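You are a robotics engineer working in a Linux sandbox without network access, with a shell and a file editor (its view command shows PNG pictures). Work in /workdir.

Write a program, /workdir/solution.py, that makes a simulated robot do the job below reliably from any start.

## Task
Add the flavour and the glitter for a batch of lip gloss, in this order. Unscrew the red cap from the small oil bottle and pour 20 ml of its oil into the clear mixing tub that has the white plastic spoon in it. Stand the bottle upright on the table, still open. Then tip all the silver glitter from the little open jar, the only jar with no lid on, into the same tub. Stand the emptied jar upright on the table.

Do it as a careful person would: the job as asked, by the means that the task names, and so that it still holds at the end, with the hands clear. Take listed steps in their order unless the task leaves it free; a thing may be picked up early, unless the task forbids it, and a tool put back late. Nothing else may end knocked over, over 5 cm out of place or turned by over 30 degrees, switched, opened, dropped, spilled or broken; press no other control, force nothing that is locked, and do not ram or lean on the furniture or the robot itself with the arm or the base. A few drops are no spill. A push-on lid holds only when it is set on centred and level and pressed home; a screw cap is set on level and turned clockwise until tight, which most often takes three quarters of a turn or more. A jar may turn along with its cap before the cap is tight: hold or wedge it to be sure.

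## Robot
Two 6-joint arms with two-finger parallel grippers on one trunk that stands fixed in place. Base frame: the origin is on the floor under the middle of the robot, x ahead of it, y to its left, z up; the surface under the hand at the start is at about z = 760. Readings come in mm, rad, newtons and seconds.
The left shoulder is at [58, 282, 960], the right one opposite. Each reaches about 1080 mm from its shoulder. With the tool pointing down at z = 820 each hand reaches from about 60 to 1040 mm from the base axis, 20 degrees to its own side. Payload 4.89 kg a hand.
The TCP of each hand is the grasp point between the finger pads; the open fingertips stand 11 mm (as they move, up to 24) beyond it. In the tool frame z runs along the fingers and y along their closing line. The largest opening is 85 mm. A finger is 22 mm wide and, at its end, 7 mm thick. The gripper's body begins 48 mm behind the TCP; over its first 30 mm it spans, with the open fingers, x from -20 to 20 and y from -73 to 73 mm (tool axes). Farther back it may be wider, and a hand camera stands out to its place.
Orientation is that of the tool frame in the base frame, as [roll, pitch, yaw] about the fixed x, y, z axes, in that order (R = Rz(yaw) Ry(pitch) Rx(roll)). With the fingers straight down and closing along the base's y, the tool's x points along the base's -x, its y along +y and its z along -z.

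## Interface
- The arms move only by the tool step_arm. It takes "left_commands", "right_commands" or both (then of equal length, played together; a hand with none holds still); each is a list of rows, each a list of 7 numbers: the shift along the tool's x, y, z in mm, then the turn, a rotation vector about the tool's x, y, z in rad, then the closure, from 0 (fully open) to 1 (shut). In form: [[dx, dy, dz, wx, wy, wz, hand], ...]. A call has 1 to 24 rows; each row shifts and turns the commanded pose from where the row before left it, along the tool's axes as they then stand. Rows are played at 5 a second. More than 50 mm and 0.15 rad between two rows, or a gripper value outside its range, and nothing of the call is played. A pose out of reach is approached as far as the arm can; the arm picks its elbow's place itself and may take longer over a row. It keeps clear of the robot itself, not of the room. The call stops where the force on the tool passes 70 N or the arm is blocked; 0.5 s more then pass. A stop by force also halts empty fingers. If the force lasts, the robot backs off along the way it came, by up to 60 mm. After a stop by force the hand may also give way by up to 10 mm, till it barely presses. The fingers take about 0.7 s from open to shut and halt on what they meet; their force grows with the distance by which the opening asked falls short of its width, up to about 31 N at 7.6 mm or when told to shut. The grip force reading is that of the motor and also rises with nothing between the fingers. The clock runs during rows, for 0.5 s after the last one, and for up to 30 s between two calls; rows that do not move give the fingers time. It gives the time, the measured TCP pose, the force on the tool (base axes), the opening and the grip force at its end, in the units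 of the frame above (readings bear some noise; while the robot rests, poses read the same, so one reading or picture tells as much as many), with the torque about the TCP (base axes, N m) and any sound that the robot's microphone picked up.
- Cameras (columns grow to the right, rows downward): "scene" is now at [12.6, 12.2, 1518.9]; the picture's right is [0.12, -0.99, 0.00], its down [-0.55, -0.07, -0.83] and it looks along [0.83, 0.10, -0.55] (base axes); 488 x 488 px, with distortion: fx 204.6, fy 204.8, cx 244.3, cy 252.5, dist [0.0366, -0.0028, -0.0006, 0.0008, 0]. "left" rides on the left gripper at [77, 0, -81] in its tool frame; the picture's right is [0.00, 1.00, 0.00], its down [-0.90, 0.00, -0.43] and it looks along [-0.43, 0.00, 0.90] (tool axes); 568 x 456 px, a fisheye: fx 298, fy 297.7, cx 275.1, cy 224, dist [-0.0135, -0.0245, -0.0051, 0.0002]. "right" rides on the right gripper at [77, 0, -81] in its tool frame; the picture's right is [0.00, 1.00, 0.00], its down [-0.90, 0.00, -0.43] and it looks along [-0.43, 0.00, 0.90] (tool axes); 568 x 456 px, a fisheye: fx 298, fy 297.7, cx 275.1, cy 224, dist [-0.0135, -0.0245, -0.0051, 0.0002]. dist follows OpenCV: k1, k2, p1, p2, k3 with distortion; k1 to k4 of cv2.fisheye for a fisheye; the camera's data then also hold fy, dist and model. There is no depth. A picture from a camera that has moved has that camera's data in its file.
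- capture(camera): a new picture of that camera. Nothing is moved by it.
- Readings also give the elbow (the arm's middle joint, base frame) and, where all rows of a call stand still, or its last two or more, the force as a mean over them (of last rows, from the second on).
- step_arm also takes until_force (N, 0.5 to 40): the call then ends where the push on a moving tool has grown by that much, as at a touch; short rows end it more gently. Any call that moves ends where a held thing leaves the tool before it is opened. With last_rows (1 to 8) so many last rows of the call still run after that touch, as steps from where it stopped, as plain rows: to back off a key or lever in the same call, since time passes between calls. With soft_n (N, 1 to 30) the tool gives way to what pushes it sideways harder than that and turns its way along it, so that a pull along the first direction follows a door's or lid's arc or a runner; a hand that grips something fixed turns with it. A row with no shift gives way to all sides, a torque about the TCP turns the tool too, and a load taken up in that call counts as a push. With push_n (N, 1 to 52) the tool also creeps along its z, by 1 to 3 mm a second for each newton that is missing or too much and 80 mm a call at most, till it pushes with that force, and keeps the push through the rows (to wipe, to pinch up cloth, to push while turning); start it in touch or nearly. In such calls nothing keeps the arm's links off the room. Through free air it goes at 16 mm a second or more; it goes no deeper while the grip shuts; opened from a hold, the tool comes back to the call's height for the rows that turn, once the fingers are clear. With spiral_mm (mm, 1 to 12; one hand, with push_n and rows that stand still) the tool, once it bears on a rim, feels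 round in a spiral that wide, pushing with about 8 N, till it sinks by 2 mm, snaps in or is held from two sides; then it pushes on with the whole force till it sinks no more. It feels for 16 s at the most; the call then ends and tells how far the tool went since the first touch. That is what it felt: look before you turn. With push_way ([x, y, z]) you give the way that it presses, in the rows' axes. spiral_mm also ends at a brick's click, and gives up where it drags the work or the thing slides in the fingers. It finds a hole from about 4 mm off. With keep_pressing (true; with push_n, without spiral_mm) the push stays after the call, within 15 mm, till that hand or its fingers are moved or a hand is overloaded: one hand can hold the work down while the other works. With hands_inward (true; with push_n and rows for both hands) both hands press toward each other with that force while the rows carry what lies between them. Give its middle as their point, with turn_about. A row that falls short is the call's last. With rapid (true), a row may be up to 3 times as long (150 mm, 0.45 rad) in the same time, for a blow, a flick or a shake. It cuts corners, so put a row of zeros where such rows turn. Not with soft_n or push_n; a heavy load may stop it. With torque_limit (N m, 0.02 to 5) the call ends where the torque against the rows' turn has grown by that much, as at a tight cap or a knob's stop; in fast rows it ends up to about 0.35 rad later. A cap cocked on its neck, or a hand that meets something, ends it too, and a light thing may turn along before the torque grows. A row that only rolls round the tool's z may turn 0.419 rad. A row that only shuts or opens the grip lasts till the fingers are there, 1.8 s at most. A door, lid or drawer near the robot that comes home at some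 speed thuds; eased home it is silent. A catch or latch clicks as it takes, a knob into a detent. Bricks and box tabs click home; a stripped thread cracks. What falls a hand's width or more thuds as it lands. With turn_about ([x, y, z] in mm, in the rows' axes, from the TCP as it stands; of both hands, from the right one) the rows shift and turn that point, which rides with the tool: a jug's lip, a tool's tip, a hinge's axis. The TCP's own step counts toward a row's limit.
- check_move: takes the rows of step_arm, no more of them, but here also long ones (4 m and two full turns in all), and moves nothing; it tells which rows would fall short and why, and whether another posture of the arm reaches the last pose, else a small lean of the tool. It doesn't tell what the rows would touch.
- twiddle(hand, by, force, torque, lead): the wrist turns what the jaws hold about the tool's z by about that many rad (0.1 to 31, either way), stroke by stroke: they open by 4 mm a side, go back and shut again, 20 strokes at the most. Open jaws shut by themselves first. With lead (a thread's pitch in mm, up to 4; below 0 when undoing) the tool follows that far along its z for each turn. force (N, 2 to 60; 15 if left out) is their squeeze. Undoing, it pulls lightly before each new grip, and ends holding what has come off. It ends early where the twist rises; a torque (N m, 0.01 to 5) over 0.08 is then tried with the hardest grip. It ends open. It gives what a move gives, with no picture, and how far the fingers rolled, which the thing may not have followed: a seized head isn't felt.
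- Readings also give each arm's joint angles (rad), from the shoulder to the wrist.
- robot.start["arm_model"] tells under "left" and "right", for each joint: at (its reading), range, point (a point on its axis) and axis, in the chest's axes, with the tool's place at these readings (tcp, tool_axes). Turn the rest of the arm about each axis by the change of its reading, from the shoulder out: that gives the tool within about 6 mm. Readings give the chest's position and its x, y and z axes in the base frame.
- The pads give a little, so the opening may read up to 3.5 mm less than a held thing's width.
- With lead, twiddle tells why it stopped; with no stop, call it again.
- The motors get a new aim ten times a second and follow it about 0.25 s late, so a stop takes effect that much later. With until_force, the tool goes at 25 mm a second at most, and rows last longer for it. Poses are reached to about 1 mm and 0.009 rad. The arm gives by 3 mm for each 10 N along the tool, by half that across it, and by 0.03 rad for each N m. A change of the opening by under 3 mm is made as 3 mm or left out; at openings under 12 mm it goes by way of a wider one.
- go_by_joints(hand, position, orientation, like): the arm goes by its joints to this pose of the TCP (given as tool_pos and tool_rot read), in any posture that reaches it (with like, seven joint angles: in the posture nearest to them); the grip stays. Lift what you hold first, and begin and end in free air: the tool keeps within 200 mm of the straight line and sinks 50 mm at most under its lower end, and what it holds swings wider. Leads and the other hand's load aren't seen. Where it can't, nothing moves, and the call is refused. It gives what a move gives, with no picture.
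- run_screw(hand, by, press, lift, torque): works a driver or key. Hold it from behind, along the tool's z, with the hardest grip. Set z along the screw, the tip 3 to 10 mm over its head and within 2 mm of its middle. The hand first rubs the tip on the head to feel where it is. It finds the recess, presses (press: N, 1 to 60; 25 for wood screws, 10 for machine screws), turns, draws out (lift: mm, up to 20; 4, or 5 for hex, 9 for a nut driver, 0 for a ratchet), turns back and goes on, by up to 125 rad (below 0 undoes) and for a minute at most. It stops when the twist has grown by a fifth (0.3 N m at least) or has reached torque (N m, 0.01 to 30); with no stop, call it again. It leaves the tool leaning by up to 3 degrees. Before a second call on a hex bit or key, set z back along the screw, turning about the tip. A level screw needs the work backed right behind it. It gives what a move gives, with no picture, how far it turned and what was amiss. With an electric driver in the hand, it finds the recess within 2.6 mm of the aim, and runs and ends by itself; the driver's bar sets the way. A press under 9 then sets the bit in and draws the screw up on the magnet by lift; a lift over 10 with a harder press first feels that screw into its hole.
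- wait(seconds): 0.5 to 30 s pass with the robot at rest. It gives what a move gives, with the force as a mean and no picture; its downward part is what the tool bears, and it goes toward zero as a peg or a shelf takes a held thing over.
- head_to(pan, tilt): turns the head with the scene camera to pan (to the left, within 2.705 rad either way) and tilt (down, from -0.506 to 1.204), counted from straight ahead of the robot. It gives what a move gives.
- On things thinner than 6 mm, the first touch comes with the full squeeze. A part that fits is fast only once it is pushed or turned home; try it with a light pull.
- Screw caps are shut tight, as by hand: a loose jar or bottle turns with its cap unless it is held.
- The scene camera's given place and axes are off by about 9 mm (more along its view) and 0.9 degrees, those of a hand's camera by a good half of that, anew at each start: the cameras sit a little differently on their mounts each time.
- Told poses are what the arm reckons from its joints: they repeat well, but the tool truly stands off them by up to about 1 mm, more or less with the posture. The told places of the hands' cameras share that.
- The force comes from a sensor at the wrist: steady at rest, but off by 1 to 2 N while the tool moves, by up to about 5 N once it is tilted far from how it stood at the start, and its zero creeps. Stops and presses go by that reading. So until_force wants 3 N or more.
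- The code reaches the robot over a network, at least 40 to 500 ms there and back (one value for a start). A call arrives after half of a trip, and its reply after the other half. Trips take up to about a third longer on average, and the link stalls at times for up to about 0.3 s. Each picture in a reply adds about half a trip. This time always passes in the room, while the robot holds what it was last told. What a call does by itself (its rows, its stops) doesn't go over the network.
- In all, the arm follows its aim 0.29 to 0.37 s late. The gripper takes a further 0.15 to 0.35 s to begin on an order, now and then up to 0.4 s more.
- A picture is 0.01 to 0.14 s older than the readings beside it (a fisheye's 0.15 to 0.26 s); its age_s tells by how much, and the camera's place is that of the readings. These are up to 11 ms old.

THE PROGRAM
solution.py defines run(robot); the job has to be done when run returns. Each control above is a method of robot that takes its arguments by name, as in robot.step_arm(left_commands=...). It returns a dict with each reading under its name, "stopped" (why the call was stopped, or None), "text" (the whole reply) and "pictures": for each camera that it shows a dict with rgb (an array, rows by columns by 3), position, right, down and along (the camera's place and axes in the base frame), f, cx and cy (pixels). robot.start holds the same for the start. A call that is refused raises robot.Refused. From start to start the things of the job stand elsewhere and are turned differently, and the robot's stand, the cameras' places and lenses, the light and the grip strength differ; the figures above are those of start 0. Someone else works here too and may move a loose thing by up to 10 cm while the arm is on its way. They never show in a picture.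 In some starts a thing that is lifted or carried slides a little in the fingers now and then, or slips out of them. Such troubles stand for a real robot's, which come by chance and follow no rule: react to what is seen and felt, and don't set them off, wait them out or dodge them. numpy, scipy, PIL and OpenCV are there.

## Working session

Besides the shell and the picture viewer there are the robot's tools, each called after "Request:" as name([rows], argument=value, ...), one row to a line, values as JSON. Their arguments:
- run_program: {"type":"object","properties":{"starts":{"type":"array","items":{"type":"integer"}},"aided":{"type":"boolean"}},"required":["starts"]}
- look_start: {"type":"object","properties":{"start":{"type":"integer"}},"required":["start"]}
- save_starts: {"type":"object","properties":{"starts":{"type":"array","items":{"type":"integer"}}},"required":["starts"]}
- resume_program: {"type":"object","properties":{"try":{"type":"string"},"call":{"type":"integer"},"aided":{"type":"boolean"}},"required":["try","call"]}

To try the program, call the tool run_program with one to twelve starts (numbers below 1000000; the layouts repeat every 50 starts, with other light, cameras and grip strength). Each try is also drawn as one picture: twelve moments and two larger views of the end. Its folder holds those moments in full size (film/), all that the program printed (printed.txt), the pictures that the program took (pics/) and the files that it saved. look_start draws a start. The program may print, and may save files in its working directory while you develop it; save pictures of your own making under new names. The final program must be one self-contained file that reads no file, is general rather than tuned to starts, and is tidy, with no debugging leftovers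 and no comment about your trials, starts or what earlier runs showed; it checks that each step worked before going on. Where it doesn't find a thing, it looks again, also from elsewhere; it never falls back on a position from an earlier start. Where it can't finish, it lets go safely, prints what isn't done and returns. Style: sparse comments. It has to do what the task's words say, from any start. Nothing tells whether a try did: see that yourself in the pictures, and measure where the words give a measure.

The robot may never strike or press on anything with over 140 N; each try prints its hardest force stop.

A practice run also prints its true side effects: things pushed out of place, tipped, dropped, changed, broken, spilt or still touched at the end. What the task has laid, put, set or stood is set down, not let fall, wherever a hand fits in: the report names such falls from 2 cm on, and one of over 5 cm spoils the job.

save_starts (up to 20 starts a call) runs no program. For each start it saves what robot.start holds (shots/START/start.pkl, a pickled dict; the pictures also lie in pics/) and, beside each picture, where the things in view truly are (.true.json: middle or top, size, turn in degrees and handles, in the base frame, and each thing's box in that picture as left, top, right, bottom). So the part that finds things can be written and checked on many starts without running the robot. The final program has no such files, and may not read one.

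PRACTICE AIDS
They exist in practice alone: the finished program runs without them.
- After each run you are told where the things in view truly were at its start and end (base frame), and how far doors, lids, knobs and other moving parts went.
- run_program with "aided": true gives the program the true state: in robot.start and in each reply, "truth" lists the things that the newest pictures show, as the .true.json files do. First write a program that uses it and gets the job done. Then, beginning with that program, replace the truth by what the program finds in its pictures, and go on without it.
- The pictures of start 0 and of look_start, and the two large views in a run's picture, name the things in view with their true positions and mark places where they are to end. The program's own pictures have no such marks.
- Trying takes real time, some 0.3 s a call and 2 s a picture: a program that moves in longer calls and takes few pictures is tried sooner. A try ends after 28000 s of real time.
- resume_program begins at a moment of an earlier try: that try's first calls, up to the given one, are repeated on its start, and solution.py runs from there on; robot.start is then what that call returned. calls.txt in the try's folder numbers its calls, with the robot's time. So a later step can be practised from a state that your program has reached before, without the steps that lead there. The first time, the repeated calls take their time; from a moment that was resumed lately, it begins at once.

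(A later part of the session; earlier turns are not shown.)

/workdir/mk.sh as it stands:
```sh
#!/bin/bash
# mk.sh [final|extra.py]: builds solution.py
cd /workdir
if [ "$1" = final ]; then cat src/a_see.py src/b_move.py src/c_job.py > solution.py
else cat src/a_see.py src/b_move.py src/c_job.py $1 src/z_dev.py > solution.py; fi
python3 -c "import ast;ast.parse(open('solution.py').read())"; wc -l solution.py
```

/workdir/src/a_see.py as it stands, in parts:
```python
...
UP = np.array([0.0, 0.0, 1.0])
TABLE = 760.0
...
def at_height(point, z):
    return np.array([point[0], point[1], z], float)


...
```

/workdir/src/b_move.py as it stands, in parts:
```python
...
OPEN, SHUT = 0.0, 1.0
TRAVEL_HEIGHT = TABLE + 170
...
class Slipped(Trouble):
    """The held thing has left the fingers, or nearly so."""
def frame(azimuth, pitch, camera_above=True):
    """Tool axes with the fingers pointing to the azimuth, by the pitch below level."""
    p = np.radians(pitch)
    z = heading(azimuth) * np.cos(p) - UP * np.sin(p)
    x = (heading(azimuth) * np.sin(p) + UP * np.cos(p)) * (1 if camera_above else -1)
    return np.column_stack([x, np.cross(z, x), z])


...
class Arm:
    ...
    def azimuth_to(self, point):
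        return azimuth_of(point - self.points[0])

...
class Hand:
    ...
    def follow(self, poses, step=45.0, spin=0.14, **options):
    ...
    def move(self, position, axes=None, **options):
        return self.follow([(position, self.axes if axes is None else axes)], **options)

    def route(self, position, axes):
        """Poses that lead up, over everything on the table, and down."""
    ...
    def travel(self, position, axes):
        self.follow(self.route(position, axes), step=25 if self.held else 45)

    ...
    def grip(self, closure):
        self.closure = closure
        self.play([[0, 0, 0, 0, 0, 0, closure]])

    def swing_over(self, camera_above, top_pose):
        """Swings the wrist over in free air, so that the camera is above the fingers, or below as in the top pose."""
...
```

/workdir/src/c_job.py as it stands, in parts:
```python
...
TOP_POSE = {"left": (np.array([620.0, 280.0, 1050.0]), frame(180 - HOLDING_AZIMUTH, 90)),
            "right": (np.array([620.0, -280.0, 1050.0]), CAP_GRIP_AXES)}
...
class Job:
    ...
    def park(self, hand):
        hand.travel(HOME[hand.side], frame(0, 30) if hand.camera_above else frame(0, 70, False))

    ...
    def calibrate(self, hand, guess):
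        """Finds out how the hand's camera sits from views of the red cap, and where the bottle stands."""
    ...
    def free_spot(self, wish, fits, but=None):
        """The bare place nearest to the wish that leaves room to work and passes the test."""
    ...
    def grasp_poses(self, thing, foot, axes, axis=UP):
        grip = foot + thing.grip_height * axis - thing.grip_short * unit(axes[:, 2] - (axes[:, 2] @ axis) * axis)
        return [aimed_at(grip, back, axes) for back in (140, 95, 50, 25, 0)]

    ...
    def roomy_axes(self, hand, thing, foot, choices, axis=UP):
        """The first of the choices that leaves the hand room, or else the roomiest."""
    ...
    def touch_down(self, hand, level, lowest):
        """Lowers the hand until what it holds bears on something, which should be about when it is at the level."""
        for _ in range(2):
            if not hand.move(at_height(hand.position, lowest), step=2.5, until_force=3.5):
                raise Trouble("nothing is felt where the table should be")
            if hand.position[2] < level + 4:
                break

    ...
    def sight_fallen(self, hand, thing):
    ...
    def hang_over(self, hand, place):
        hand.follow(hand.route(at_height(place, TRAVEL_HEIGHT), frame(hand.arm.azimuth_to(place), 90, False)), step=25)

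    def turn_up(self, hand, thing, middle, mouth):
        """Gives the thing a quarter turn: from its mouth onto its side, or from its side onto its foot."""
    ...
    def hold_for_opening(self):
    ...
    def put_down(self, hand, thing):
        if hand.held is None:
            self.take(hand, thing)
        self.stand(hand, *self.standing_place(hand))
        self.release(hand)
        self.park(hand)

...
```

```bash
cd /workdir; cat src/a_see.py; mkdir -p bak/043; cp src/* bak/043/
```

```text
"""Pours 20 ml of oil, measured on the kitchen scale, and then the glitter into the mixing tub.

Lengths are in mm, named angles (azimuth, pitch, tilt) in degrees, rotation vectors in rad.
"""
from contextlib import suppress

import cv2
import numpy as np
from scipy.optimize import least_squares
from scipy.spatial.transform import Rotation

UP = np.array([0.0, 0.0, 1.0])
TABLE = 760.0
AREA = (440.0, 1160.0, -520.0, 720.0)

# Heights are counted from the thing's foot.
CAP_TOP, CAP_RADIUS, CAP_HEIGHT = 96.0, 12.3, 19.0
CAP_SHAPE = ((12.0, 0.0), (12.3, 13.2), (12.0, 18.6))
COLLAR_TOP, COLLAR_RADIUS, COLLAR_HEIGHT = 78.9, 12.2, 1.3
COLLAR_SHAPE = ((COLLAR_RADIUS, 0.0), (COLLAR_RADIUS, COLLAR_HEIGHT))
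BOTTLE_HEIGHT, BOTTLE_RADIUS = 93.0, 18.0
JAR_HEIGHT, JAR_RADIUS = 32.0, 21.0
JAR_RING_TOP, JAR_RING_MIDDLE, JAR_RING_RADIUS = 22.8, 21.7, 20.6
JAR_RING_SHAPE = ((JAR_RING_RADIUS, 0.0), (JAR_RING_RADIUS, 2.2))
TUB_RIM, TUB_HALF_SIZE, SPOON_TOP = 70.0, (64.0, 70.0), 90.0
SCALE_TOP, DISPLAY_SIZE, DISPLAY_TO_MIDDLE = 18.0, (58.0, 23.5), 86.0

# The scale's digits, in cells of 1.5 mm.
DIGITS = """
...--... ....-... ...--... ....-... .....-.. ..----.. ..-++-.. .-+++++. ....-... ...-....
..+###-. ..+##+.. .-####+. .-####-. ....##+. .+#####. .+####-. -######- .-####+. .-####-.
.+#--##. .+#+#+.. .+#--##- .##--##. ...+##+. .##-.... -#+.-#+. .----##. .##--##- .+#--##-
.##..+#- .-.-#+.. .+-..+#- .+-..+#- ..-#+#+. .#+..... -#-..... ....-#-. .##..+#- .##..-#+
-#+..-#- ...-#+.. .....##- ....-#+. ..#+-#+. .##+#+-. +####+-. ....#+.. .+#+-##. .##..-#+
-#+..-#- ...-#+.. ....+#+. ...###.. .+#.-#+. .##++##- +##-+#+. ...+#-.. .-####-. .+#+-##+
-#+..-#- ...-#+.. ..-##+.. ...--##. -#-.-#+. .....+#+ +#-..##. ...##... .##--+#- .-+####+
-##..+#- ...-#+.. .-##-... .--..-#+ +######+ .....-#+ +#-..##. ..-#+... +#+..-#+ .....-#-
.+#-.##. ...-#+.. .+#+.--. -##..+#+ -+--+##- -##..+#- -##--#+. ..+#-... -##..+#+ .+#-.+#-
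.-####+. .+#####+ -######+ .+#####. ....-#+. .+####+. .-####-. ..+#-... .+#####. .-####+.
..-++-.. .-++---- .-----+- ..-++-.. .....+-. ..-++-.. ....-... ..-+.... ..-++-.. ..-++-..
"""


def turn(rotvec):
    return cv2.Rodrigues(np.asarray(rotvec, float))[0]


def rotvec_of(matrix):
    return Rotation.from_matrix(matrix).as_rotvec()


def unit(v):
    v = np.asarray(v, float)
    return v / np.maximum(np.linalg.norm(v, axis=-1, keepdims=True), 1e-9)


def heading(azimuth):
    a = np.radians(azimuth)
    return np.stack([np.cos(a), np.sin(a), 0 * a], -1)


def azimuth_of(v):
    return float(np.degrees(np.arctan2(v[1], v[0])))


def spokes(axis, count):
    first = unit(np.cross(axis, [0.3, 0.9, 0.1]))
    angles = np.linspace(0, 2 * np.pi, count, endpoint=False)[:, None]
    return np.cos(angles) * first + np.sin(angles) * np.cross(axis, first)


def at_height(point, z):
    return np.array([point[0], point[1], z], float)


def level_distance(a, b):
    return float(np.hypot(a[0] - b[0], a[1] - b[1]))


# ---------------------------------------------------------------- seeing

class View:
    """A hand camera's picture; mount is the camera's shift and turn off its told place."""

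    def __init__(self, picture, mount):
        self.picture = picture
        self.rgb = np.asarray(picture["rgb"], np.float32)
        told = np.column_stack([picture["right"], picture["down"], picture["along"]])
        self.position = np.asarray(picture["position"]) + told @ mount[:3]
        self.axes = told @ turn(mount[3:])
        self.focal = np.array([picture["f"], picture["fy"]])
        self.centre = np.array([picture["cx"], picture["cy"]])
        self.lens = np.r_[np.asarray(picture["dist"])[3::-1], 1.0]

    def project(self, points):
        q = (points - self.position) @ self.axes
        side = np.maximum(np.hypot(q[..., 0], q[..., 1]), 1e-9)
        angle = np.minimum(np.arctan2(side, q[..., 2]), 1.3)
        reach = angle * np.polyval(self.lens, angle ** 2) / side
        return self.centre + self.focal * q[..., :2] * reach[..., None]

    def on_level(self, pixel, z):
        xy = (np.asarray(pixel) - self.centre) / self.focal
        angle = bent = max(np.hypot(*xy), 1e-9)
        for _ in range(12):
            angle = min(bent / np.polyval(self.lens, angle ** 2), 1.3)
        ray = self.axes @ np.r_[xy * np.sin(angle) / bent, np.cos(angle)]
        return self.position + ray * (z - self.position[2]) / min(ray[2], -1e-3)

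    def to_level(self, point, z):
        """The point, moved along its line of sight to the height z."""
        ray = point - self.position
        return self.position + ray * (z - self.position[2]) / ray[2]

    def sample(self, points):
        return resample(self.rgb, self.project(points))

    def redness(self):
        return self.rgb @ np.float32([1, -0.75, -0.55])

    def darkness(self):
        return -self.rgb[..., 0]

    def red_mask(self, ratio=2.1):
        r, g, b = cv2.split(cv2.GaussianBlur(self.rgb, (0, 0), 0.8))
        return ((r > ratio * g) & (r > 0.81 * ratio * b) & (r > 40)).astype(np.uint8)


def resample(image, pixels):
    return cv2.remap(image, pixels.astype(np.float32), None, cv2.INTER_CUBIC)


def level_grid(area, z, step):
    x, y = np.meshgrid(np.arange(area[0], area[1], step), np.arange(area[2], area[3], step), indexing="ij")
    return np.stack([x, y, np.full_like(x, z)], -1)


def around(point, reach):
    return point[0] - reach, point[0] + reach, point[1] - reach, point[1] + reach


def shifted(image, offset):
    """The image's values at the given (row, column) offset from each pixel."""
    matrix = np.float32([[1, 0, -offset[1]], [0, 1, -offset[0]]])
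    return cv2.warpAffine(image, matrix, image.shape[::-1], borderMode=cv2.BORDER_REPLICATE)


def peaks(score, least, count, apart):
    score = score.copy()
    for _ in range(count):
        i, j = np.unravel_index(np.argmax(score), score.shape)
        if score[i, j] < least:
            return
        yield i, j, float(score[i, j])
        cv2.circle(score, (int(j), int(i)), apart, -1.0, -1)


def fit_round(view, image, top, shape, axis=UP, hinge=None, search=3.0):
    """Fits the outline of a stack of circles (radius, depth under the top) to where the image falls off outward.

    Gives the middle of its top, its axis (free to turn about hinge) and the share of the outline found.
    """
    image = cv2.GaussianBlur(image, (0, 0), 0.7)
    outward = spokes(axis, 64)
    circles = np.array([radius * outward - depth * axis for radius, depth in shape])
    across = np.cross(np.cross(axis, outward), top + circles[0] - view.position)
    across *= np.sign((across * outward).sum(1))[:, None]
    outline = circles[(circles * across).sum(2).argmax(0), np.arange(len(outward))]
    hinge, tilt_slack = (outward[0], 1e-4) if hinge is None else (hinge, 0.3)
    prior = np.diag(1 / np.array([15.0, 15.0, 15.0, tilt_slack]) ** 2)

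    def pixels(x, extra=0.0):
        return view.project(top + x[:3] + (outline + extra) @ turn(hinge * x[3]).T)

    x = np.zeros(4)
    px_per_mm = view.focal[0] / np.linalg.norm(top - view.position)
    for reach in (max(3.0, search * px_per_mm), max(2.5, 0.4 * search * px_per_mm), 2.0, 2.0):
        base = pixels(x)
        normal = unit(pixels(x, 0.1 * np.cross(axis, outward)) - base)[:, ::-1] * [1, -1]
        normal *= np.sign((normal * (pixels(x, 0.1 * outward) - base)).sum(1))[:, None]
        steps = np.arange(-reach - 0.5, reach + 0.6, 0.125)
        profile = resample(image, base[:, None] + steps[None, :, None] * normal[:, None])
        fall = profile[:, :-8] - profile[:, 8:]
        offset, strength = steps[4:-4][fall.argmax(1)], fall.max(1)
        strength = np.clip(strength / max(np.percentile(strength, 70), 1.5), 0, 1)
        slope = np.stack([((pixels(x + d) - base) * normal).sum(1) / 1e-3 for d in 1e-3 * np.eye(4)], 1)
        change = np.zeros(4)
        for scale in np.geomspace(reach, 0.5, 8):
            weight = strength / (1 + ((offset - slope @ change) / scale) ** 2) ** 2
            weighted = slope.T * weight
            change = np.linalg.solve(weighted @ slope + prior, weighted @ offset - prior @ x)
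        x = x + change
    found = (np.abs(offset - slope @ change) < 0.9) & (strength > 0.3)
    return top + x[:3], turn(hinge * x[3]) @ axis, float(found.mean())


def find_cap(view, near=None):
    """The middle of the red cap's top and a score, or None."""
    mask = cv2.morphologyEx(view.red_mask(), cv2.MORPH_OPEN, np.ones((3, 3), np.uint8))
    _, _, stats, middles = cv2.connectedComponentsWithStats(mask)
    best, best_share = None, 0.6
    for area, middle in zip(stats[1:, cv2.CC_STAT_AREA], middles[1:]):
        guess = view.on_level(middle, TABLE + CAP_TOP - CAP_HEIGHT / 2)
        ray = guess - view.position
        steep = abs(unit(ray)[2])
        face = np.pi * CAP_RADIUS ** 2 * steep + 2 * CAP_RADIUS * CAP_HEIGHT * np.sqrt(1 - steep ** 2)
        size = area / face * (np.linalg.norm(ray) / view.focal[0]) ** 2
        if not (0.5 < size < 1.7 and AREA[0] < guess[0] < AREA[1] and AREA[2] < guess[1] < AREA[3]):
            continue
        if near is not None and level_distance(guess, near) > 160:
            continue
        top, _, share = fit_round(view, view.redness(), at_height(guess, TABLE + CAP_TOP), CAP_SHAPE)
        if share > best_share and abs(top[2] - TABLE - CAP_TOP) < 12 + 0.06 * np.linalg.norm(ray):
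            best, best_share = (top, share), share
    return best


def find_collar(view, foot):
    """The middle of the red collar of the open bottle that stands near this foot, or None."""
    guess = foot + COLLAR_TOP * UP
    px_per_mm = view.focal[0] / np.linalg.norm(guess - view.position)
    best, best_share = None, 0.6
    for mask in (view.red_mask(), view.red_mask(1.7)):
        for left, top, width, height, _ in cv2.connectedComponentsWithStats(mask)[2][1:]:
            edge = view.on_level([left + (width - 1) / 2, top + height - 0.5], guess[2] - COLLAR_HEIGHT)
            if not 12 < width / px_per_mm < 55 or level_distance(edge, guess) > 150:
                continue
            start = edge + COLLAR_RADIUS * unit(at_height(edge - view.position, 0)) + COLLAR_HEIGHT * UP
            centre, _, share = fit_round(view, view.redness(), start, COLLAR_SHAPE)
            hollow = view.sample(centre[None, None])[0, 0]
            if share > best_share and hollow[0] < 2.1 * hollow[1] and abs(centre[2] - guess[2]) < 15:
                best, best_share = centre, share
    return best


def fit_held(view, image, top, shape, axis, tool_axes, slide, hinge=None):
    """Like fit_round, for a ring that may have slid that far between the fingers; None where it isn't clear."""
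    fits = [fit_round(view, image, top + tool_axes @ [x, 0, z], shape, axis, hinge)
            for x in np.arange(6, -slide, -6) for z in (0, -6, 6)]
    fits = [fit for fit in fits if fit[2] > 0.45 and np.linalg.norm(fit[0] - top) < slide + 6]
    return max(fits, key=lambda fit: fit[2] - 0.004 * np.linalg.norm(fit[0] - top))[:2] if fits else None


def find_jar(view, area=AREA, least=0.35, full=True):
    """The open jar's foot and a score, or None: a dark ring, speckled inside while it is full."""
    step = 1.5
    grid = level_grid(area, TABLE + JAR_RING_TOP, step)
    rgb = view.sample(grid)
    light = cv2.GaussianBlur(rgb[..., 0], (0, 0), 0.6) + 12
    score = np.zeros_like(light)
    for way in heading(np.arange(0, 360, 15.0))[:, :2] / step:
        ring = np.minimum(shifted(light, way * (JAR_RING_RADIUS - 2)), shifted(light, way * JAR_RING_RADIUS))
        outside = shifted(light, way * (JAR_RING_RADIUS + 4.5))
        score += np.clip((outside - ring) / (outside + ring) / 0.1, -0.5, 1) / 24
    best = None
    for i, j, value in peaks(cv2.GaussianBlur(score, (0, 0), 0.7), 0.5, 8, 12):
        distance = np.linalg.norm(grid - grid[i, j], axis=-1)
        inside, outside = light[distance < 13], np.median(light[(distance > 24) & (distance < 34)])
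        near = rgb[distance < 30]
        if np.mean(near[:, 0] > 2.1 * near[:, 1] + 15) > 0.03:
            continue
        if np.percentile(inside, 90) < 0.4 * outside or (full and inside.std() < 0.05 * outside):
            continue
        away = unit(at_height(grid[i, j] - view.position, 0))
        top, _, share = max((fit_round(view, view.darkness(), grid[i, j] + offset * away, JAR_RING_SHAPE)
                             for offset in (0, -2, 2)), key=lambda fit: fit[2])
        if value * share > least:
            least = value * share
            best = at_height(view.to_level(top, TABLE + JAR_RING_TOP), TABLE), least
    return best


def find_fallen_jar(views, area, step):
    """The middle of the empty jar, by its dark ring, and the way its mouth points, or None. Last view from above."""
    inks = []
    for view in views:
        closed = cv2.morphologyEx(view.rgb[..., 0], cv2.MORPH_CLOSE, np.ones((9, 9), np.uint8))
        ink = np.clip((closed - view.rgb[..., 0]) / (closed + 12) / 0.25, 0, 1)
        inks.append(cv2.GaussianBlur(ink, (0, 0), 1.0) - 1.3 * cv2.GaussianBlur(ink, (0, 0), 10.0))
    rests = [(UP, JAR_RING_MIDDLE), (-UP, JAR_HEIGHT - JAR_RING_MIDDLE)]
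    rests += [(axis, JAR_RADIUS - 1.5) for axis in heading(np.arange(0, 180, 10.0))]
    best, least = None, 0.19
    for axis, height in rests:
        grid = level_grid(area, TABLE + height, step)
        score = np.mean([resample(ink, view.project(grid + (JAR_RING_RADIUS - 0.5) * spoke))
                         for view, ink in zip(views, inks) for spoke in spokes(axis, 20)], 0)
        if score.max() > least:
            best, least = (grid.reshape(-1, 3)[score.argmax()], axis), score.max()
    if best is None or best[1][2]:
        return best
    ring, axis = best

    def greyness(way):
        red, _, blue = views[-1].sample(patch(ring + 14 * way, azimuth_of(way), 14, 4, 1.0)).sum((0, 1))
        return blue / red

    mouth = min((axis, -axis), key=greyness)  # the body reaches farther from the ring than the neck
    return ring - 4 * mouth, mouth


def body_contrast(view, cap, azimuth):
    """How well a strip that leads to the lying cap stands out from both its sides; the black fingers don't count."""
    strip = np.log(view.sample(patch(cap - 52 * heading(azimuth), azimuth, 33, 30, 3.0)).clip(0) + 8)
    steps = [strip[:, 6:-6] - side.mean(1, keepdims=True) for side in (strip[:, :3], strip[:, -3:])]
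    contrast = [np.linalg.norm(step - 0.7 * step.mean(2, keepdims=True), axis=2) * (step[..., 0] > -0.9)
                for step in steps]
    return float(np.min(contrast, 0).clip(0, 0.3).mean())


def find_fallen_bottle(view, area):
    """The middle of the capped bottle and the way its mouth points, or None."""
    upright = find_cap(view)
    if upright is not None:
        return view.to_level(upright[0], TABLE + CAP_TOP) - CAP_TOP / 2 * UP, UP
    step = 1.5
    grid = level_grid(area, TABLE + BOTTLE_RADIUS, step)
    red = resample(view.red_mask().astype(np.float32), view.project(grid)) > 0.5
    mask = cv2.morphologyEx(red.astype(np.uint8), cv2.MORPH_OPEN, np.ones((5, 5), np.uint8))
    _, _, stats, middles = cv2.connectedComponentsWithStats(mask)
    caps = [grid[0, 0] + step * np.array([i, j, 0])
            for size, (j, i) in zip(stats[1:, cv2.CC_STAT_AREA], middles[1:]) if 200 < size * step ** 2 < 1100]
    best, least = None, 0.15
    for cap in caps:
        for azimuth in np.arange(0, 360, 3.0):
            contrast = body_contrast(view, cap, azimuth)
            if contrast > least:
                best, least = (cap - (CAP_TOP - CAP_HEIGHT) / 2 * heading(azimuth), heading(azimuth)), contrast
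    return best


def spoon_share(view, middle):
    """How much of a 120 mm line near the middle is a narrow bright streak, for the best such line."""
    shares = []
    for azimuth in np.arange(0, 180, 4.0):
        blue = cv2.GaussianBlur(view.sample(patch(middle, azimuth, 65, 61, 2.0))[..., 2], (0, 0), 0.6) + 12
        line, side = blue[:, 5:-5], np.maximum(blue[:, :-10], blue[:, 10:])
        shares.append(np.clip((line - side) / (line + side) / 0.12, 0, 1).mean(0).max())
    return max(shares)


def find_tub(view, area=AREA):
    """The middle of the rim of the clear tub that has the white spoon in it, or None."""
    step = 2.0
    grid = level_grid(area, TABLE + TUB_RIM, step)
    blue = cv2.GaussianBlur(view.sample(grid)[..., 2], (0, 0), 0.7) + 12
    yaws = np.arange(0, 180, 15.0)
    scores = np.zeros((len(yaws), *blue.shape), np.float32)
    for azimuth in np.arange(0, 360, 10.0):
        way = heading(azimuth)[:2] / step
        sides = (shifted(blue, 3 * way) + shifted(blue, 8 * way) + shifted(blue, -6 * way)) / 3
        beyond = shifted(blue, 7 * way)
        ridge = np.clip(np.minimum(blue - sides, blue - beyond) / (blue + sides) / 0.04, -0.5, 1) / 36
        for score, yaw in zip(scores, yaws):
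            radius = (np.abs(heading(azimuth - yaw)[:2] / TUB_HALF_SIZE) ** 2.7).sum() ** (-1 / 2.7)
            score += shifted(ridge, way * radius)
    for i, j, _ in peaks(scores.max(0), 0.38, 8, 25):
        if spoon_share(view, grid[i, j]) > 0.72:
            return grid[i, j].copy()
    return None


def find_display(view, area=AREA, step=1.5):
    """The middle of the scale's display and the azimuth from it to the platform, or None."""
    grid = level_grid(area, TABLE + SCALE_TOP, step)
    rgb = cv2.GaussianBlur(view.sample(grid), (0, 0), 0.7)
    green = rgb[..., 1]
    kernel = np.ones((int(34 / step), int(34 / step)), np.uint8)
    dark, bright = cv2.morphologyEx(green, cv2.MORPH_OPEN, kernel), cv2.dilate(green, kernel[::3, ::3])
    mask = (green > 1.5 * dark + 12) & (green > (dark + bright) / 2)
    contours, _ = cv2.findContours(mask.astype(np.uint8), cv2.RETR_LIST, cv2.CHAIN_APPROX_SIMPLE)
    for contour in contours:
        (j, i), sides, angle = cv2.minAreaRect(contour)
        size = (np.array(sorted(sides, reverse=True)) + 1) * step
        if np.abs(size - DISPLAY_SIZE).max() > 8 or cv2.contourArea(cv2.convexHull(contour)) < 0.8 * np.prod(sides):
            continue
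        middle = grid[0, 0] + step * np.array([i, j, 0])
        azimuth = (-angle + (90 if sides[0] >= sides[1] else 0)) % 180 - 90
        face = np.percentile(view.sample(patch(middle, azimuth, 25, 9, 2.0)), 70, axis=(0, 1))
        body = [patch(middle + side * heading(azimuth + 90), azimuth, 4, 8, 2.0) for side in (38, -38)]
        body.append(patch(middle + 45 * heading(azimuth), azimuth, 65, 25, 4.0))
        in_black_body = all(np.percentile(view.sample(part)[..., 1], 60) < 0.52 * face[1] for part in body)
        if in_black_body and face[0] < 1.07 * face[1] and face[0] + face[2] < 1.94 * face[1]:
            return middle, azimuth
    return None


def patch(middle, azimuth, half_width, half_height, step):
    """Level points laid out as a picture whose top lies toward the azimuth."""
    across, down = np.meshgrid(np.arange(-half_width, half_width, step) + step / 2,
                               np.arange(-half_height, half_height, step) + step / 2)
    return middle + across[..., None] * heading(azimuth - 90) - down[..., None] * heading(azimuth)


def read_grams(view, middle, azimuth):
    """The two-digit number on the display, or None where it isn't clear."""
    cells = np.array([[[".-+#".index(mark) for mark in cell] for cell in line.split()]
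                      for line in DIGITS.strip().splitlines()], np.float32)
    shapes = [cv2.resize(np.pad(cells[:, digit], ((1, 1), (0, 0))), None, fx=3, fy=3) for digit in range(10)]
    number = 0
    for across in (-15.5, -4.0):
        place = middle + across * heading(azimuth - 90) + 2.3 * heading(azimuth)
        green = view.sample(patch(place, azimuth, 8, 12, 0.5))[..., 1]
        ink = cv2.GaussianBlur(np.percentile(green, 85) - green, (0, 0), 0.8)
        scores = np.array([cv2.matchTemplate(ink[3:-3], shape[3:-3], cv2.TM_CCOEFF_NORMED).max() for shape in shapes])
        second, best = np.sort(scores)[-2:]
        if best < 0.7 or best - second < 0.03:
            return None
        number = 10 * number + int(scores.argmax())
    return number


def glitter_share(view, foot, axis):
    """How much of the jar's floor, seen through its mouth, is covered by dark flakes."""
    mouth = foot + JAR_RING_TOP * axis
    floor = view.to_level(foot + 4 * axis, mouth[2])
    grid = level_grid(around(mouth, 15), mouth[2], 0.5)
    red = view.sample(grid)[..., 0]
    closed = cv2.morphologyEx(red, cv2.MORPH_CLOSE, np.ones((15, 15), np.uint8))
    seen = (np.linalg.norm(grid - mouth, axis=-1) < 13) & (np.linalg.norm(grid - floor, axis=-1) < 14)
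    return float(np.mean((red < 0.5 * closed)[seen]))


def bare_spots(views, margin=60.0, step=6.0):
    """Places with nothing but the table's wood around them."""
    grid = level_grid(AREA, TABLE, step)
    bare = np.zeros(grid.shape[:2], bool)
    for view in views:
        rgb = view.sample(grid).clip(0) + 4
        red, hue = rgb[..., 0], rgb[..., 1:] / rgb[..., :1]
        warm = (hue[..., 0] > 0.7) & (hue[..., 1] < 0.85 * hue[..., 0])
        if warm.any():
            wood = warm & (red >= np.percentile(red[warm], 70))
            like_wood = np.all(np.abs(hue - np.median(hue[wood], 0)) < [0.05, 0.08], -1)
            bare |= like_wood & (red > 0.6 * np.median(red[wood]))
    room = cv2.distanceTransform(np.pad(bare, 1).astype(np.uint8), cv2.DIST_L2, 5)[1:-1, 1:-1] * step
    return grid[room > margin]


def agreed(finds):
    """Of (place, score) pairs from several pictures, the place that is best backed; None if there is none."""
    finds = [find for find in finds if find is not None]
    backing = [sum(score ** 4 for other, score in finds if level_distance(other, place) < 35) for place, _ in finds]
    return finds[int(np.argmax(backing))][0] if finds else None


def solve_mount(sightings):
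    """The camera's mount and the cap's top from (picture, cap in the camera's axes) pairs, and the worst miss."""
    def misses(mount, top, edge_bias):
        for picture, local in sightings:
            view = View(picture, mount)
            miss = (top - view.position) @ view.axes - local
            distance, along = np.linalg.norm(local), unit(local)
            mm_per_px = distance ** 2 / (view.focal[0] * CAP_RADIUS)
            yield from (miss - along * (miss @ along)) / (0.4 + 0.001 * distance)
            yield (miss @ along - edge_bias * mm_per_px) / (0.4 + 0.1 * mm_per_px)

    def residuals(x):
        return np.r_[list(misses(x[:6], x[6:9], x[9])), x[:3] / 5, x[3:6] / 0.006, (x[8] - TABLE - CAP_TOP) / 0.7,
                     x[9] / 0.2]

    last = View(sightings[-1][0], np.zeros(6))
    x = least_squares(residuals, np.r_[np.zeros(6), last.position + last.axes @ sightings[-1][1], 0],
                      x_scale=[1, 1, 1, 0.003, 0.003, 0.003, 1, 1, 1, 0.1]).x
    return x[:6], x[6:9], float(np.abs(list(misses(x[:6], x[6:9], x[9]))).max())
```

```bash
cd /workdir; cat > x_drop.py <<'EOF'

def _quick_uncap(self):
    self.park(self.left)
    self.calibrate(self.right, self.bottle.foot)
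    self.right.swing_over(True, TOP_POSE["right"])
    self.jar_tipped = True
Job.uncap = _quick_uncap
Job.pour_oil = Job.stand_bottle = Job.pour_glitter = lambda self: None
_put = Job.put_down
def _drop(self, hand, jar):
    Job.put_down = _put
    _put(self, hand, jar)
    rng = np.random.default_rng(int(abs(self.start["left_tool_pos"][0] * 1000 + self.start["right_tool_pos"][1] * 10)))
    variant = rng.integers(2)
    spot = jar.foot + np.r_[rng.uniform(-50, 50, 2), 0]
    azimuth = hand.arm.azimuth_to(spot)
    d = rng.uniform(20, 325) if variant else 90
    print("fake:", "lying" if variant else "upside down", "d", d, "mouth", azimuth + d, "at", spot)
    hand.swing_over(False, TOP_POSE["right"])
    self.hang_over(hand, jar.foot)
    axes = frame(hand.arm.azimuth_to(jar.foot) + 80, 27)
    poses = self.grasp_poses(jar, jar.foot - 2 * axes[:, 2], axes)
    hand.follow(hand.route(*poses[0]) + poses[1:], step=25)
    hand.grip(SHUT)
    hand.move(at_height(hand.position, TRAVEL_HEIGHT), step=25)
    self.hang_over(hand, spot)
    hand.move(hand.position, frame(azimuth + d, 117))
    hand.move(spot + 30 * UP, step=15)
    hand.grip(OPEN)
    hand.move(hand.position + [0, 0, 140])
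    self.hang_over(hand, spot)
    if variant == 0:
        jar.foot = spot
        middle, mouth = self.sight_fallen(hand, jar)
        self.turn_up(hand, jar, middle + 4 * mouth - 7.4 * mouth, -mouth)
        spot = jar.foot
    hand.swing_over(True, TOP_POSE["right"])
    hand.travel(spot + np.r_[rng.uniform(-40, 40, 2), 120], frame(azimuth, 27))
    hand.grip(SHUT)
    jar.lost = True
    raise Slipped("fake")
Job.put_down = _drop
EOF
cat > x_dropb.py <<'EOF'

Job.pour_oil = Job.pour_glitter = Job.stand_jar = lambda self: None
def _second(self):
    self.hold_for_opening()
def _first(self):
    hand, b = self.left, self.bottle
    _STAGE.append(1)
    rng = np.random.default_rng(int(abs(self.start["left_tool_pos"][0] * 1000 + self.start["right_tool_pos"][1] * 10)))
    self.put_down(hand, b)
    spot = self.free_spot(b.foot + np.r_[rng.uniform(-90, 90, 2), 0], lambda s: True, but=b)
    azimuth = hand.arm.azimuth_to(spot)
    d = -rng.uniform(20, 325)
    print("fake: lying d", d, "mouth", azimuth + d, "at", spot)
    hand.swing_over(False, TOP_POSE["left"])
    self.hang_over(hand, b.foot)
    axes = self.roomy_axes(hand, b, b.foot, [frame(hand.arm.azimuth_to(b.foot) - o, 27) for o in (75, 60, -70, 90, -55)])
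    poses = self.grasp_poses(b, b.foot - 2 * axes[:, 2], axes)
    hand.follow(hand.route(*poses[0]) + poses[1:], step=25)
    hand.grip(SHUT)
    hand.move(at_height(hand.position, TRAVEL_HEIGHT), step=25)
    self.hang_over(hand, spot)
    hand.move(hand.position, frame(azimuth + d, 117))
    hand.move(spot + 45 * UP, step=15)
    self.touch_down(hand, TABLE + 22, TABLE + 10)
    hand.grip(OPEN)
    hand.move(hand.position + [0, 0, 140])
    self.hang_over(hand, spot)
    hand.swing_over(True, TOP_POSE["left"])
    hand.travel(spot + np.r_[rng.uniform(-60, 60, 2), 150], frame(azimuth, 17))
    hand.grip(SHUT)
    b.lost = True
    raise Slipped("fake")
_STAGE = []
Job.uncap = lambda self: (_second if _STAGE else _first)(self)
EOF
./mk.sh x_dropb.py
```

```text
1410 solution.py
```

Request:
run_program(starts=[1,7,13,22,28], aided=true)

```text
start 1: the program ran to its end; ended at 206 s after 125 calls; force stops 0; side effects: none; picture: runs/043_start1/film.png
truly, at the start (base frame, mm): cherry oil bottle middle [753.0, -6.0, 806.0], turned 82.0 degrees; mixing tub middle [910.0, 50.0, 799.0], turned -76.0 degrees; work table top [925.0, 0.0, 760.0], turned -90.0 degrees; glitter jar middle [677.0, -68.0, 776.0], turned 121.0 degrees; lid middle [650.0, -300.0, 764.0], turned -90.0 degrees; lid middle [753.0, -6.0, 849.0], turned 82.0 degrees
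truly, at the end (base frame, mm): cherry oil bottle middle [649.0, 278.0, 806.0], turned 109.0 degrees; mixing tub middle [910.0, 50.0, 799.0], turned -76.0 degrees; work table top [925.0, 0.0, 760.0], turned -90.0 degrees; glitter jar middle [677.0, -68.0, 776.0], turned 121.0 degrees; lid middle [649.0, 278.0, 849.0], turned 109.0 degrees; lid middle [650.0, -300.0, 764.0], turned -90.0 degrees; kitchen scale tare button middle [824.0, 405.0, 779.0], slid to -0.0 (shut 0.0, open 2.0); pigment pouch middle [858.0, -488.0, 763.0], turned -93.0 degrees; pigment pouch middle [861.0, -381.0, 763.0], turned -86.0 degrees; kitchen scale middle [910.0, 460.0, 769.0], turned -90.0 degrees; purple pouch zip middle [900.0, -490.0, 763.0], turned to -0.0 degrees (shut 0.0, open 70.0)
truly, parts that move: kitchen scale tare button slides from 0 (shut) to 2 (open) mm: -0 at the start, -0 to -0 on the way, -0 at the end; blue pouch zip turns from 0 (shut) to 70 (open) degrees: -0 at the start, -0 to -0 on the way, -0 at the end; purple pouch zip turns from 0 (shut) to 70 (open) degrees: -0 at the start, -0 to -0 on the way, -0 at the end; red pouch zip turns from 0 (shut) to 70 (open) degrees: -0 at the start, -0 to -0 on the way, -0 at the end
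fake: lying d -169.70398445919622 mouth -191.60068353889415 at [578. 212. 760.]
Trying again: fake.
Done.
t 205.9 weights None None tilt None

start 7: the program ran to its end; ended at 243 s after 139 calls; force stops 0; side effects: none; picture: runs/043_start7/film.png
truly, at the start (base frame, mm): cherry oil bottle middle [698.0, 225.0, 806.0], turned -10.0 degrees; mixing tub middle [960.0, 50.0, 799.0], turned -76.0 degrees; work table top [975.0, 0.0, 760.0], turned -90.0 degrees; glitter jar middle [713.0, -207.0, 776.0], turned -77.0 degrees; lid middle [698.0, 225.0, 849.0], turned -10.0 degrees; kitchen scale tare button middle [874.0, 405.0, 779.0], slid to -0.0 (shut 0.0, open 2.0); lid middle [700.0, -300.0, 764.0], turned -90.0 degrees
truly, at the end (base frame, mm): cherry oil bottle middle [651.0, 284.0, 806.0], turned -6.0 degrees; mixing tub middle [960.0, 50.0, 799.0], turned -76.0 degrees; work table top [975.0, 0.0, 760.0], turned -90.0 degrees; glitter jar middle [713.0, -207.0, 776.0], turned -77.0 degrees; lid middle [651.0, 284.0, 849.0], turned -6.0 degrees; lid middle [700.0, -300.0, 764.0], turned -90.0 degrees; kitchen scale tare button middle [874.0, 405.0, 779.0], slid to -0.0 (shut 0.0, open 2.0); pigment pouch middle [908.0, -488.0, 763.0], turned -93.0 degrees
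truly, parts that move: kitchen scale tare button slides from 0 (shut) to 2 (open) mm: -0 at the start, -0 to -0 on the way, -0 at the end; blue pouch zip turns from 0 (shut) to 70 (open) degrees: -0 at the start, -0 to -0 on the way, -0 at the end
fake: lying d -283.843065163438 mouth -300.18601778034565 at [626. 254. 760.]
Trying again: fake.
Done.
t 242.7 weights None None tilt None

start 13: the program ran to its end; ended at 214 s after 125 calls; force stops 0; side effects: none; picture: runs/043_start13/film.png
truly, at the start (base frame, mm): cherry oil bottle middle [588.0, 161.0, 806.0], turned 128.0 degrees; mixing tub middle [910.0, 0.0, 799.0], turned -76.0 degrees; work table top [925.0, -50.0, 760.0], turned -90.0 degrees; glitter jar middle [715.0, -239.0, 776.0], turned -55.0 degrees; lid middle [588.0, 161.0, 849.0], turned 128.0 degrees; lid middle [650.0, -350.0, 764.0], turned -90.0 degrees; pigment pouch middle [861.0, -431.0, 763.0], turned -86.0 degrees
truly, at the end (base frame, mm): cherry oil bottle middle [650.0, 278.0, 806.0], turned 126.0 degrees; mixing tub middle [910.0, 0.0, 799.0], turned -76.0 degrees; work table top [925.0, -50.0, 760.0], turned -90.0 degrees; glitter jar middle [715.0, -239.0, 776.0], turned -55.0 degrees; lid middle [650.0, 278.0, 849.0], turned 126.0 degrees; lid middle [650.0, -350.0, 764.0], turned -90.0 degrees; kitchen scale tare button middle [824.0, 355.0, 779.0], slid to -0.0 (shut 0.0, open 2.0); pigment pouch middle [861.0, -431.0, 763.0], turned -86.0 degrees; pigment pouch middle [858.0, -538.0, 763.0], turned -93.0 degrees; lid middle [830.0, 650.0, 791.0], turned -87.0 degrees; glitter jar middle [830.0, 650.0, 776.0], turned -87.0 degrees; red pouch zip middle [902.0, -428.0, 763.0], turned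 to -0.0 degrees (shut 0.0, open 70.0); kitchen scale middle [910.0, 410.0, 769.0], turned -90.0 degrees
truly, parts that move: kitchen scale tare button slides from 0 (shut) to 2 (open) mm: -0 at the start, -0 to -0 on the way, -0 at the end; blue pouch zip turns from 0 (shut) to 70 (open) degrees: -0 at the start, -0 to -0 on the way, -0 at the end; red pouch zip turns from 0 (shut) to 70 (open) degrees: -0 at the start, -0 to -0 on the way, -0 at the end
fake: lying d -85.0453876810411 mouth -95.5531423392814 at [728. 296. 760.]
Trying again: fake.
Done.
t 213.9 weights None None tilt None

start 22: the program ran to its end; ended at 190 s after 123 calls; force stops 0; side effects: none; picture: runs/043_start22/film.png
truly, at the start (base frame, mm): cherry oil bottle middle [603.0, -56.0, 806.0], turned -12.0 degrees; mixing tub middle [860.0, -50.0, 799.0], turned -76.0 degrees; work table top [875.0, -100.0, 760.0], turned -90.0 degrees; glitter jar middle [669.0, -74.0, 776.0], turned -166.0 degrees; lid middle [600.0, -400.0, 764.0], turned -90.0 degrees; lid middle [603.0, -56.0, 849.0], turned -12.0 degrees; kitchen scale tare button middle [774.0, 305.0, 779.0], slid to -0.0 (shut 0.0, open 2.0); pigment pouch middle [811.0, -481.0, 763.0], turned -86.0 degrees; pigment pouch middle [839.0, -190.0, 768.0], turned -42.0 degrees
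truly, at the end (base frame, mm): cherry oil bottle middle [651.0, 278.0, 806.0], turned 3.0 degrees; mixing tub middle [860.0, -50.0, 799.0], turned -76.0 degrees; work table top [875.0, -100.0, 760.0], turned -90.0 degrees; glitter jar middle [669.0, -74.0, 776.0], turned -166.0 degrees; lid middle [651.0, 278.0, 849.0], turned 3.0 degrees; lid middle [600.0, -400.0, 764.0], turned -90.0 degrees; kitchen scale tare button middle [774.0, 305.0, 779.0], slid to -0.0 (shut 0.0, open 2.0); lid middle [780.0, 600.0, 791.0], turned -87.0 degrees; pigment pouch middle [811.0, -481.0, 763.0], turned -86.0 degrees; glitter jar middle [780.0, 600.0, 776.0], turned -87.0 degrees; lid middle [890.0, 560.0, 849.0], turned -81.0 degrees; pigment pouch middle [808.0, -588.0, 763.0], turned -93.0 degrees; red pouch zip middle [852.0, -478.0, 763.0], turned to -0.0 degrees (shut 0.0, open 70.0); kitchen scale middle [860.0, 360.0, 769.0], turned -90.0 degrees; lid middle [795.0, 670.0, 791.0], turned -93.0 degrees; vanilla oil bottle middle [890.0, 560.0, 806.0], turned -81.0 degrees
truly, parts that move: kitchen scale tare button slides from 0 (shut) to 2 (open) mm: -0 at the start, -0 to -0 on the way, -0 at the end; blue pouch zip turns from 0 (shut) to 70 (open) degrees: -0 at the start, -0 to -0 on the way, -0 at the end; red pouch zip turns from 0 (shut) to 70 (open) degrees: -0 at the start, -0 to -0 on the way, -0 at the end; purple pouch zip turns from 0 (shut) to 70 (open) degrees: -0 at the start, -0 to -0 on the way, -0 at the end
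fake: lying d -226.64267431401507 mouth -245.73144864333065 at [644. 218. 760.]
Trying again: fake.
Done.
t 189.5 weights None None tilt None

start 28: the program ran to its end; ended at 208 s after 140 calls; force stops 0; side effects: none; picture: runs/043_start28/film.png
truly, at the start (base frame, mm): cherry oil bottle middle [786.0, 75.0, 806.0], turned -63.0 degrees; mixing tub middle [960.0, -50.0, 799.0], turned -76.0 degrees; work table top [975.0, -100.0, 760.0], turned -90.0 degrees; glitter jar middle [706.0, -96.0, 776.0], turned -29.0 degrees; lid middle [700.0, -400.0, 764.0], turned -90.0 degrees; lid middle [786.0, 75.0, 849.0], turned -63.0 degrees
truly, at the end (base frame, mm): cherry oil bottle middle [649.0, 279.0, 806.0], turned -59.0 degrees; mixing tub middle [960.0, -50.0, 799.0], turned -76.0 degrees; work table top [975.0, -100.0, 760.0], turned -90.0 degrees; glitter jar middle [706.0, -96.0, 776.0], turned -29.0 degrees; lid middle [649.0, 279.0, 849.0], turned -59.0 degrees; lid middle [700.0, -400.0, 764.0], turned -90.0 degrees; kitchen scale tare button middle [874.0, 305.0, 779.0], slid to -0.0 (shut 0.0, open 2.0); lid middle [880.0, 600.0, 791.0], turned -87.0 degrees
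truly, parts that move: kitchen scale tare button slides from 0 (shut) to 2 (open) mm: -0 at the start, -0 to -0 on the way, -0 at the end; blue pouch zip turns from 0 (shut) to 70 (open) degrees: -0 at the start, -0 to -0 on the way, -0 at the end
fake: lying d -251.91300003948953 mouth -269.4897000253496 at [698. 218. 760.]
Trying again: fake.
Trying again: the left hand's hold gave way.
Done.
t 208.2 weights None None tilt None
```

```bash
cd /workdir; for s in 1 7 13 22 28; do echo == $s; grep -n "recover" runs/043_start$s/log.txt | grep -v "swing_over\|park" | cut -c1-230 | head -32; grep "find_fallen" runs/043_start$s/log.txt; done | head -150
```

```text
== 1
     = find_fallen_bottle (array([577.367, 209.237, 778.   ]), array([-0.978,  0.208,  0.   ]))
     = find_fallen_bottle (array([575.545, 212.549, 778.   ]), array([-0.988,  0.156,  0.   ]))
     = find_fallen_bottle (array([648.619, 207.636, 808.   ]), array([0., 0., 1.]))
     = find_fallen_bottle (array([649.511, 207.124, 808.   ]), array([0., 0., 1.]))
== 7
     = find_fallen_bottle (array([629.254, 263.274, 778.   ]), array([0.545, 0.839, 0.   ]))
     = find_fallen_bottle (array([629.221, 261.974, 778.   ]), array([0.5  , 0.866, 0.   ]))
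     = find_fallen_bottle (array([617.808, 200.256, 808.   ]), array([0., 0., 1.]))
     = find_fallen_bottle (array([619.387, 200.817, 808.   ]), array([0., 0., 1.]))
== 13
     = find_fallen_bottle (array([735.675, 290.97 , 778.   ]), array([-0.156, -0.988,  0.   ]))
     = find_fallen_bottle (array([733.519, 290.125, 778.   ]), array([-0.105, -0.995,  0.   ]))
     = find_fallen_bottle (array([649.417, 209.38 , 808.   ]), array([0., 0., 1.]))
     = find_fallen_bottle (array([650.904, 209.819, 808.   ]), array([0., 0., 1.]))
== 22
     = find_fallen_bottle (array([641.041, 220.98 , 778.   ]), array([-0.454,  0.891,  0.   ]))
     = find_fallen_bottle (array([642.107, 221.051, 778.   ]), array([-0.454,  0.891,  0.   ]))
     = find_fallen_bottle (array([649.966, 207.573, 808.   ]), array([0., 0., 1.]))
     = find_fallen_bottle (array([651.014, 206.914, 808.   ]), array([0., 0., 1.]))
== 28
     = find_fallen_bottle (array([691.902, 223.066, 778.   ]), array([0., 1., 0.]))
     = find_fallen_bottle (array([698.667, 224.535, 778.   ]), array([-0.052,  0.999,  0.   ]))
     = find_fallen_bottle (array([705.012, 203.282, 778.   ]), array([-0.052,  0.999,  0.   ]))
     = find_fallen_bottle (array([705.498, 204.599, 778.   ]), array([-0.105,  0.995,  0.   ]))
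     = find_fallen_bottle (array([651.393, 208.231, 808.   ]), array([0., 0., 1.]))
     = find_fallen_bottle (array([649.558, 208.992, 808.   ]), array([0., 0., 1.]))
```

```bash
cd /workdir; for s in 7 28; do echo == $s; grep -n "turn_up" runs/043_start$s/log.txt | cut -c1-250 | head -42; done; grep -n -B6 -A12 "left the tool" runs/043_start28/log.txt | cut -c1-260; ls runs/043_start28/pics | tail -30
```

```text
== 7
== 28
90-110.3 l l n8 [561.7, 550.3, 1020.3] w85.1 F[0.5, 0.8, 4.3] 
91-114.7 l r n0 [620.3, 279.5, 1050.1] w85.1 F[-0.4, 0.6, 0.0] 
92-115.8 l e n2 [659.5, 330.6, 1020.2] w85.1 F[-0.7, -0.2, 0.4] 
93-117.7 l r n6 [698.4, 223.9, 929.8] w85.1 F[-0.2, 0.1, 0.8] 
94-122.3 l p n18 [698.3, 224.9, 787.4] w85.1 F[-0.2, 0.5, 1.3] 
95-124.0 l p n1 [698.3, 224.8, 787.9] w34.6 F[0.5, 0.2, 0.9] 
96:125.5 l e n6 [698.2, 225.9, 889.6] w0.0 F[-0.2, 0.1, 0.4] stopped in row 5 (left hand): the held thing left the tool; the commanded pose is now the measured one
97-126.6 l t n0 [698.2, 225.8, 889.8] w0.0 F[-0.1, 0.3, 0.8] 
98-127.5 r l n1 [559.8, -430.0, 1049.5] w85.1 F[-0.2, 0.2, 0.2] 
99-128.4 l e n1 [697.8, 225.8, 930.0] w0.0 F[-0.5, -0.1, 0.5] 
100-130.3 l p n1 [698.3, 225.7, 930.3] w85.1 F[-0.8, -0.5, 1.4] 
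101-133.1 l l n9 [554.0, 269.5, 1020.4] w85.1 F[0.1, 0.5, 1.9] 
102-  PIC 16 left t {'cher': ([701.0, 199.0, 778.0], 90), 'mixi': ([960.0, -50.0, 799.0], 0), 'glit': ([706.0, -96.0, 776.0], 0)}
103-     = find_cap None
104-     = find_fallen_bottle (array([705.012, 203.282, 778.   ]), array([-0.052,  0.999,  0.   ]))
105-135.2 l l n5 [704.9, 202.5, 928.8] w85.1 F[-0.1, 0.3, 0.3] 
106-  PIC 17 left t {'cher': ([701.0, 199.0, 778.0], 90), 'mixi': ([960.0, -50.0, 799.0], 0), 'glit': ([706.0, -96.0, 776.0], 0)}
107-     = find_cap None
108-     = find_fallen_bottle (array([705.498, 204.599, 778.   ]), array([-0.105,  0.995,  0.   ]))
036_left.json
036_left.png
040_left.json
040_left.png
047_left.json
047_left.png
083_left.json
083_left.png
086_left.json
086_left.png
107_left.json
107_left.png
110_left.json
110_left.png
131_left.json
131_left.png
134_left.json
134_left.png
141_left.json
141_left.png
144_left.json
144_left.png
146_left.json
146_left.png
149_left.json
149_left.png
160_left.json
160_left.png
166_left.json
166_left.png
```

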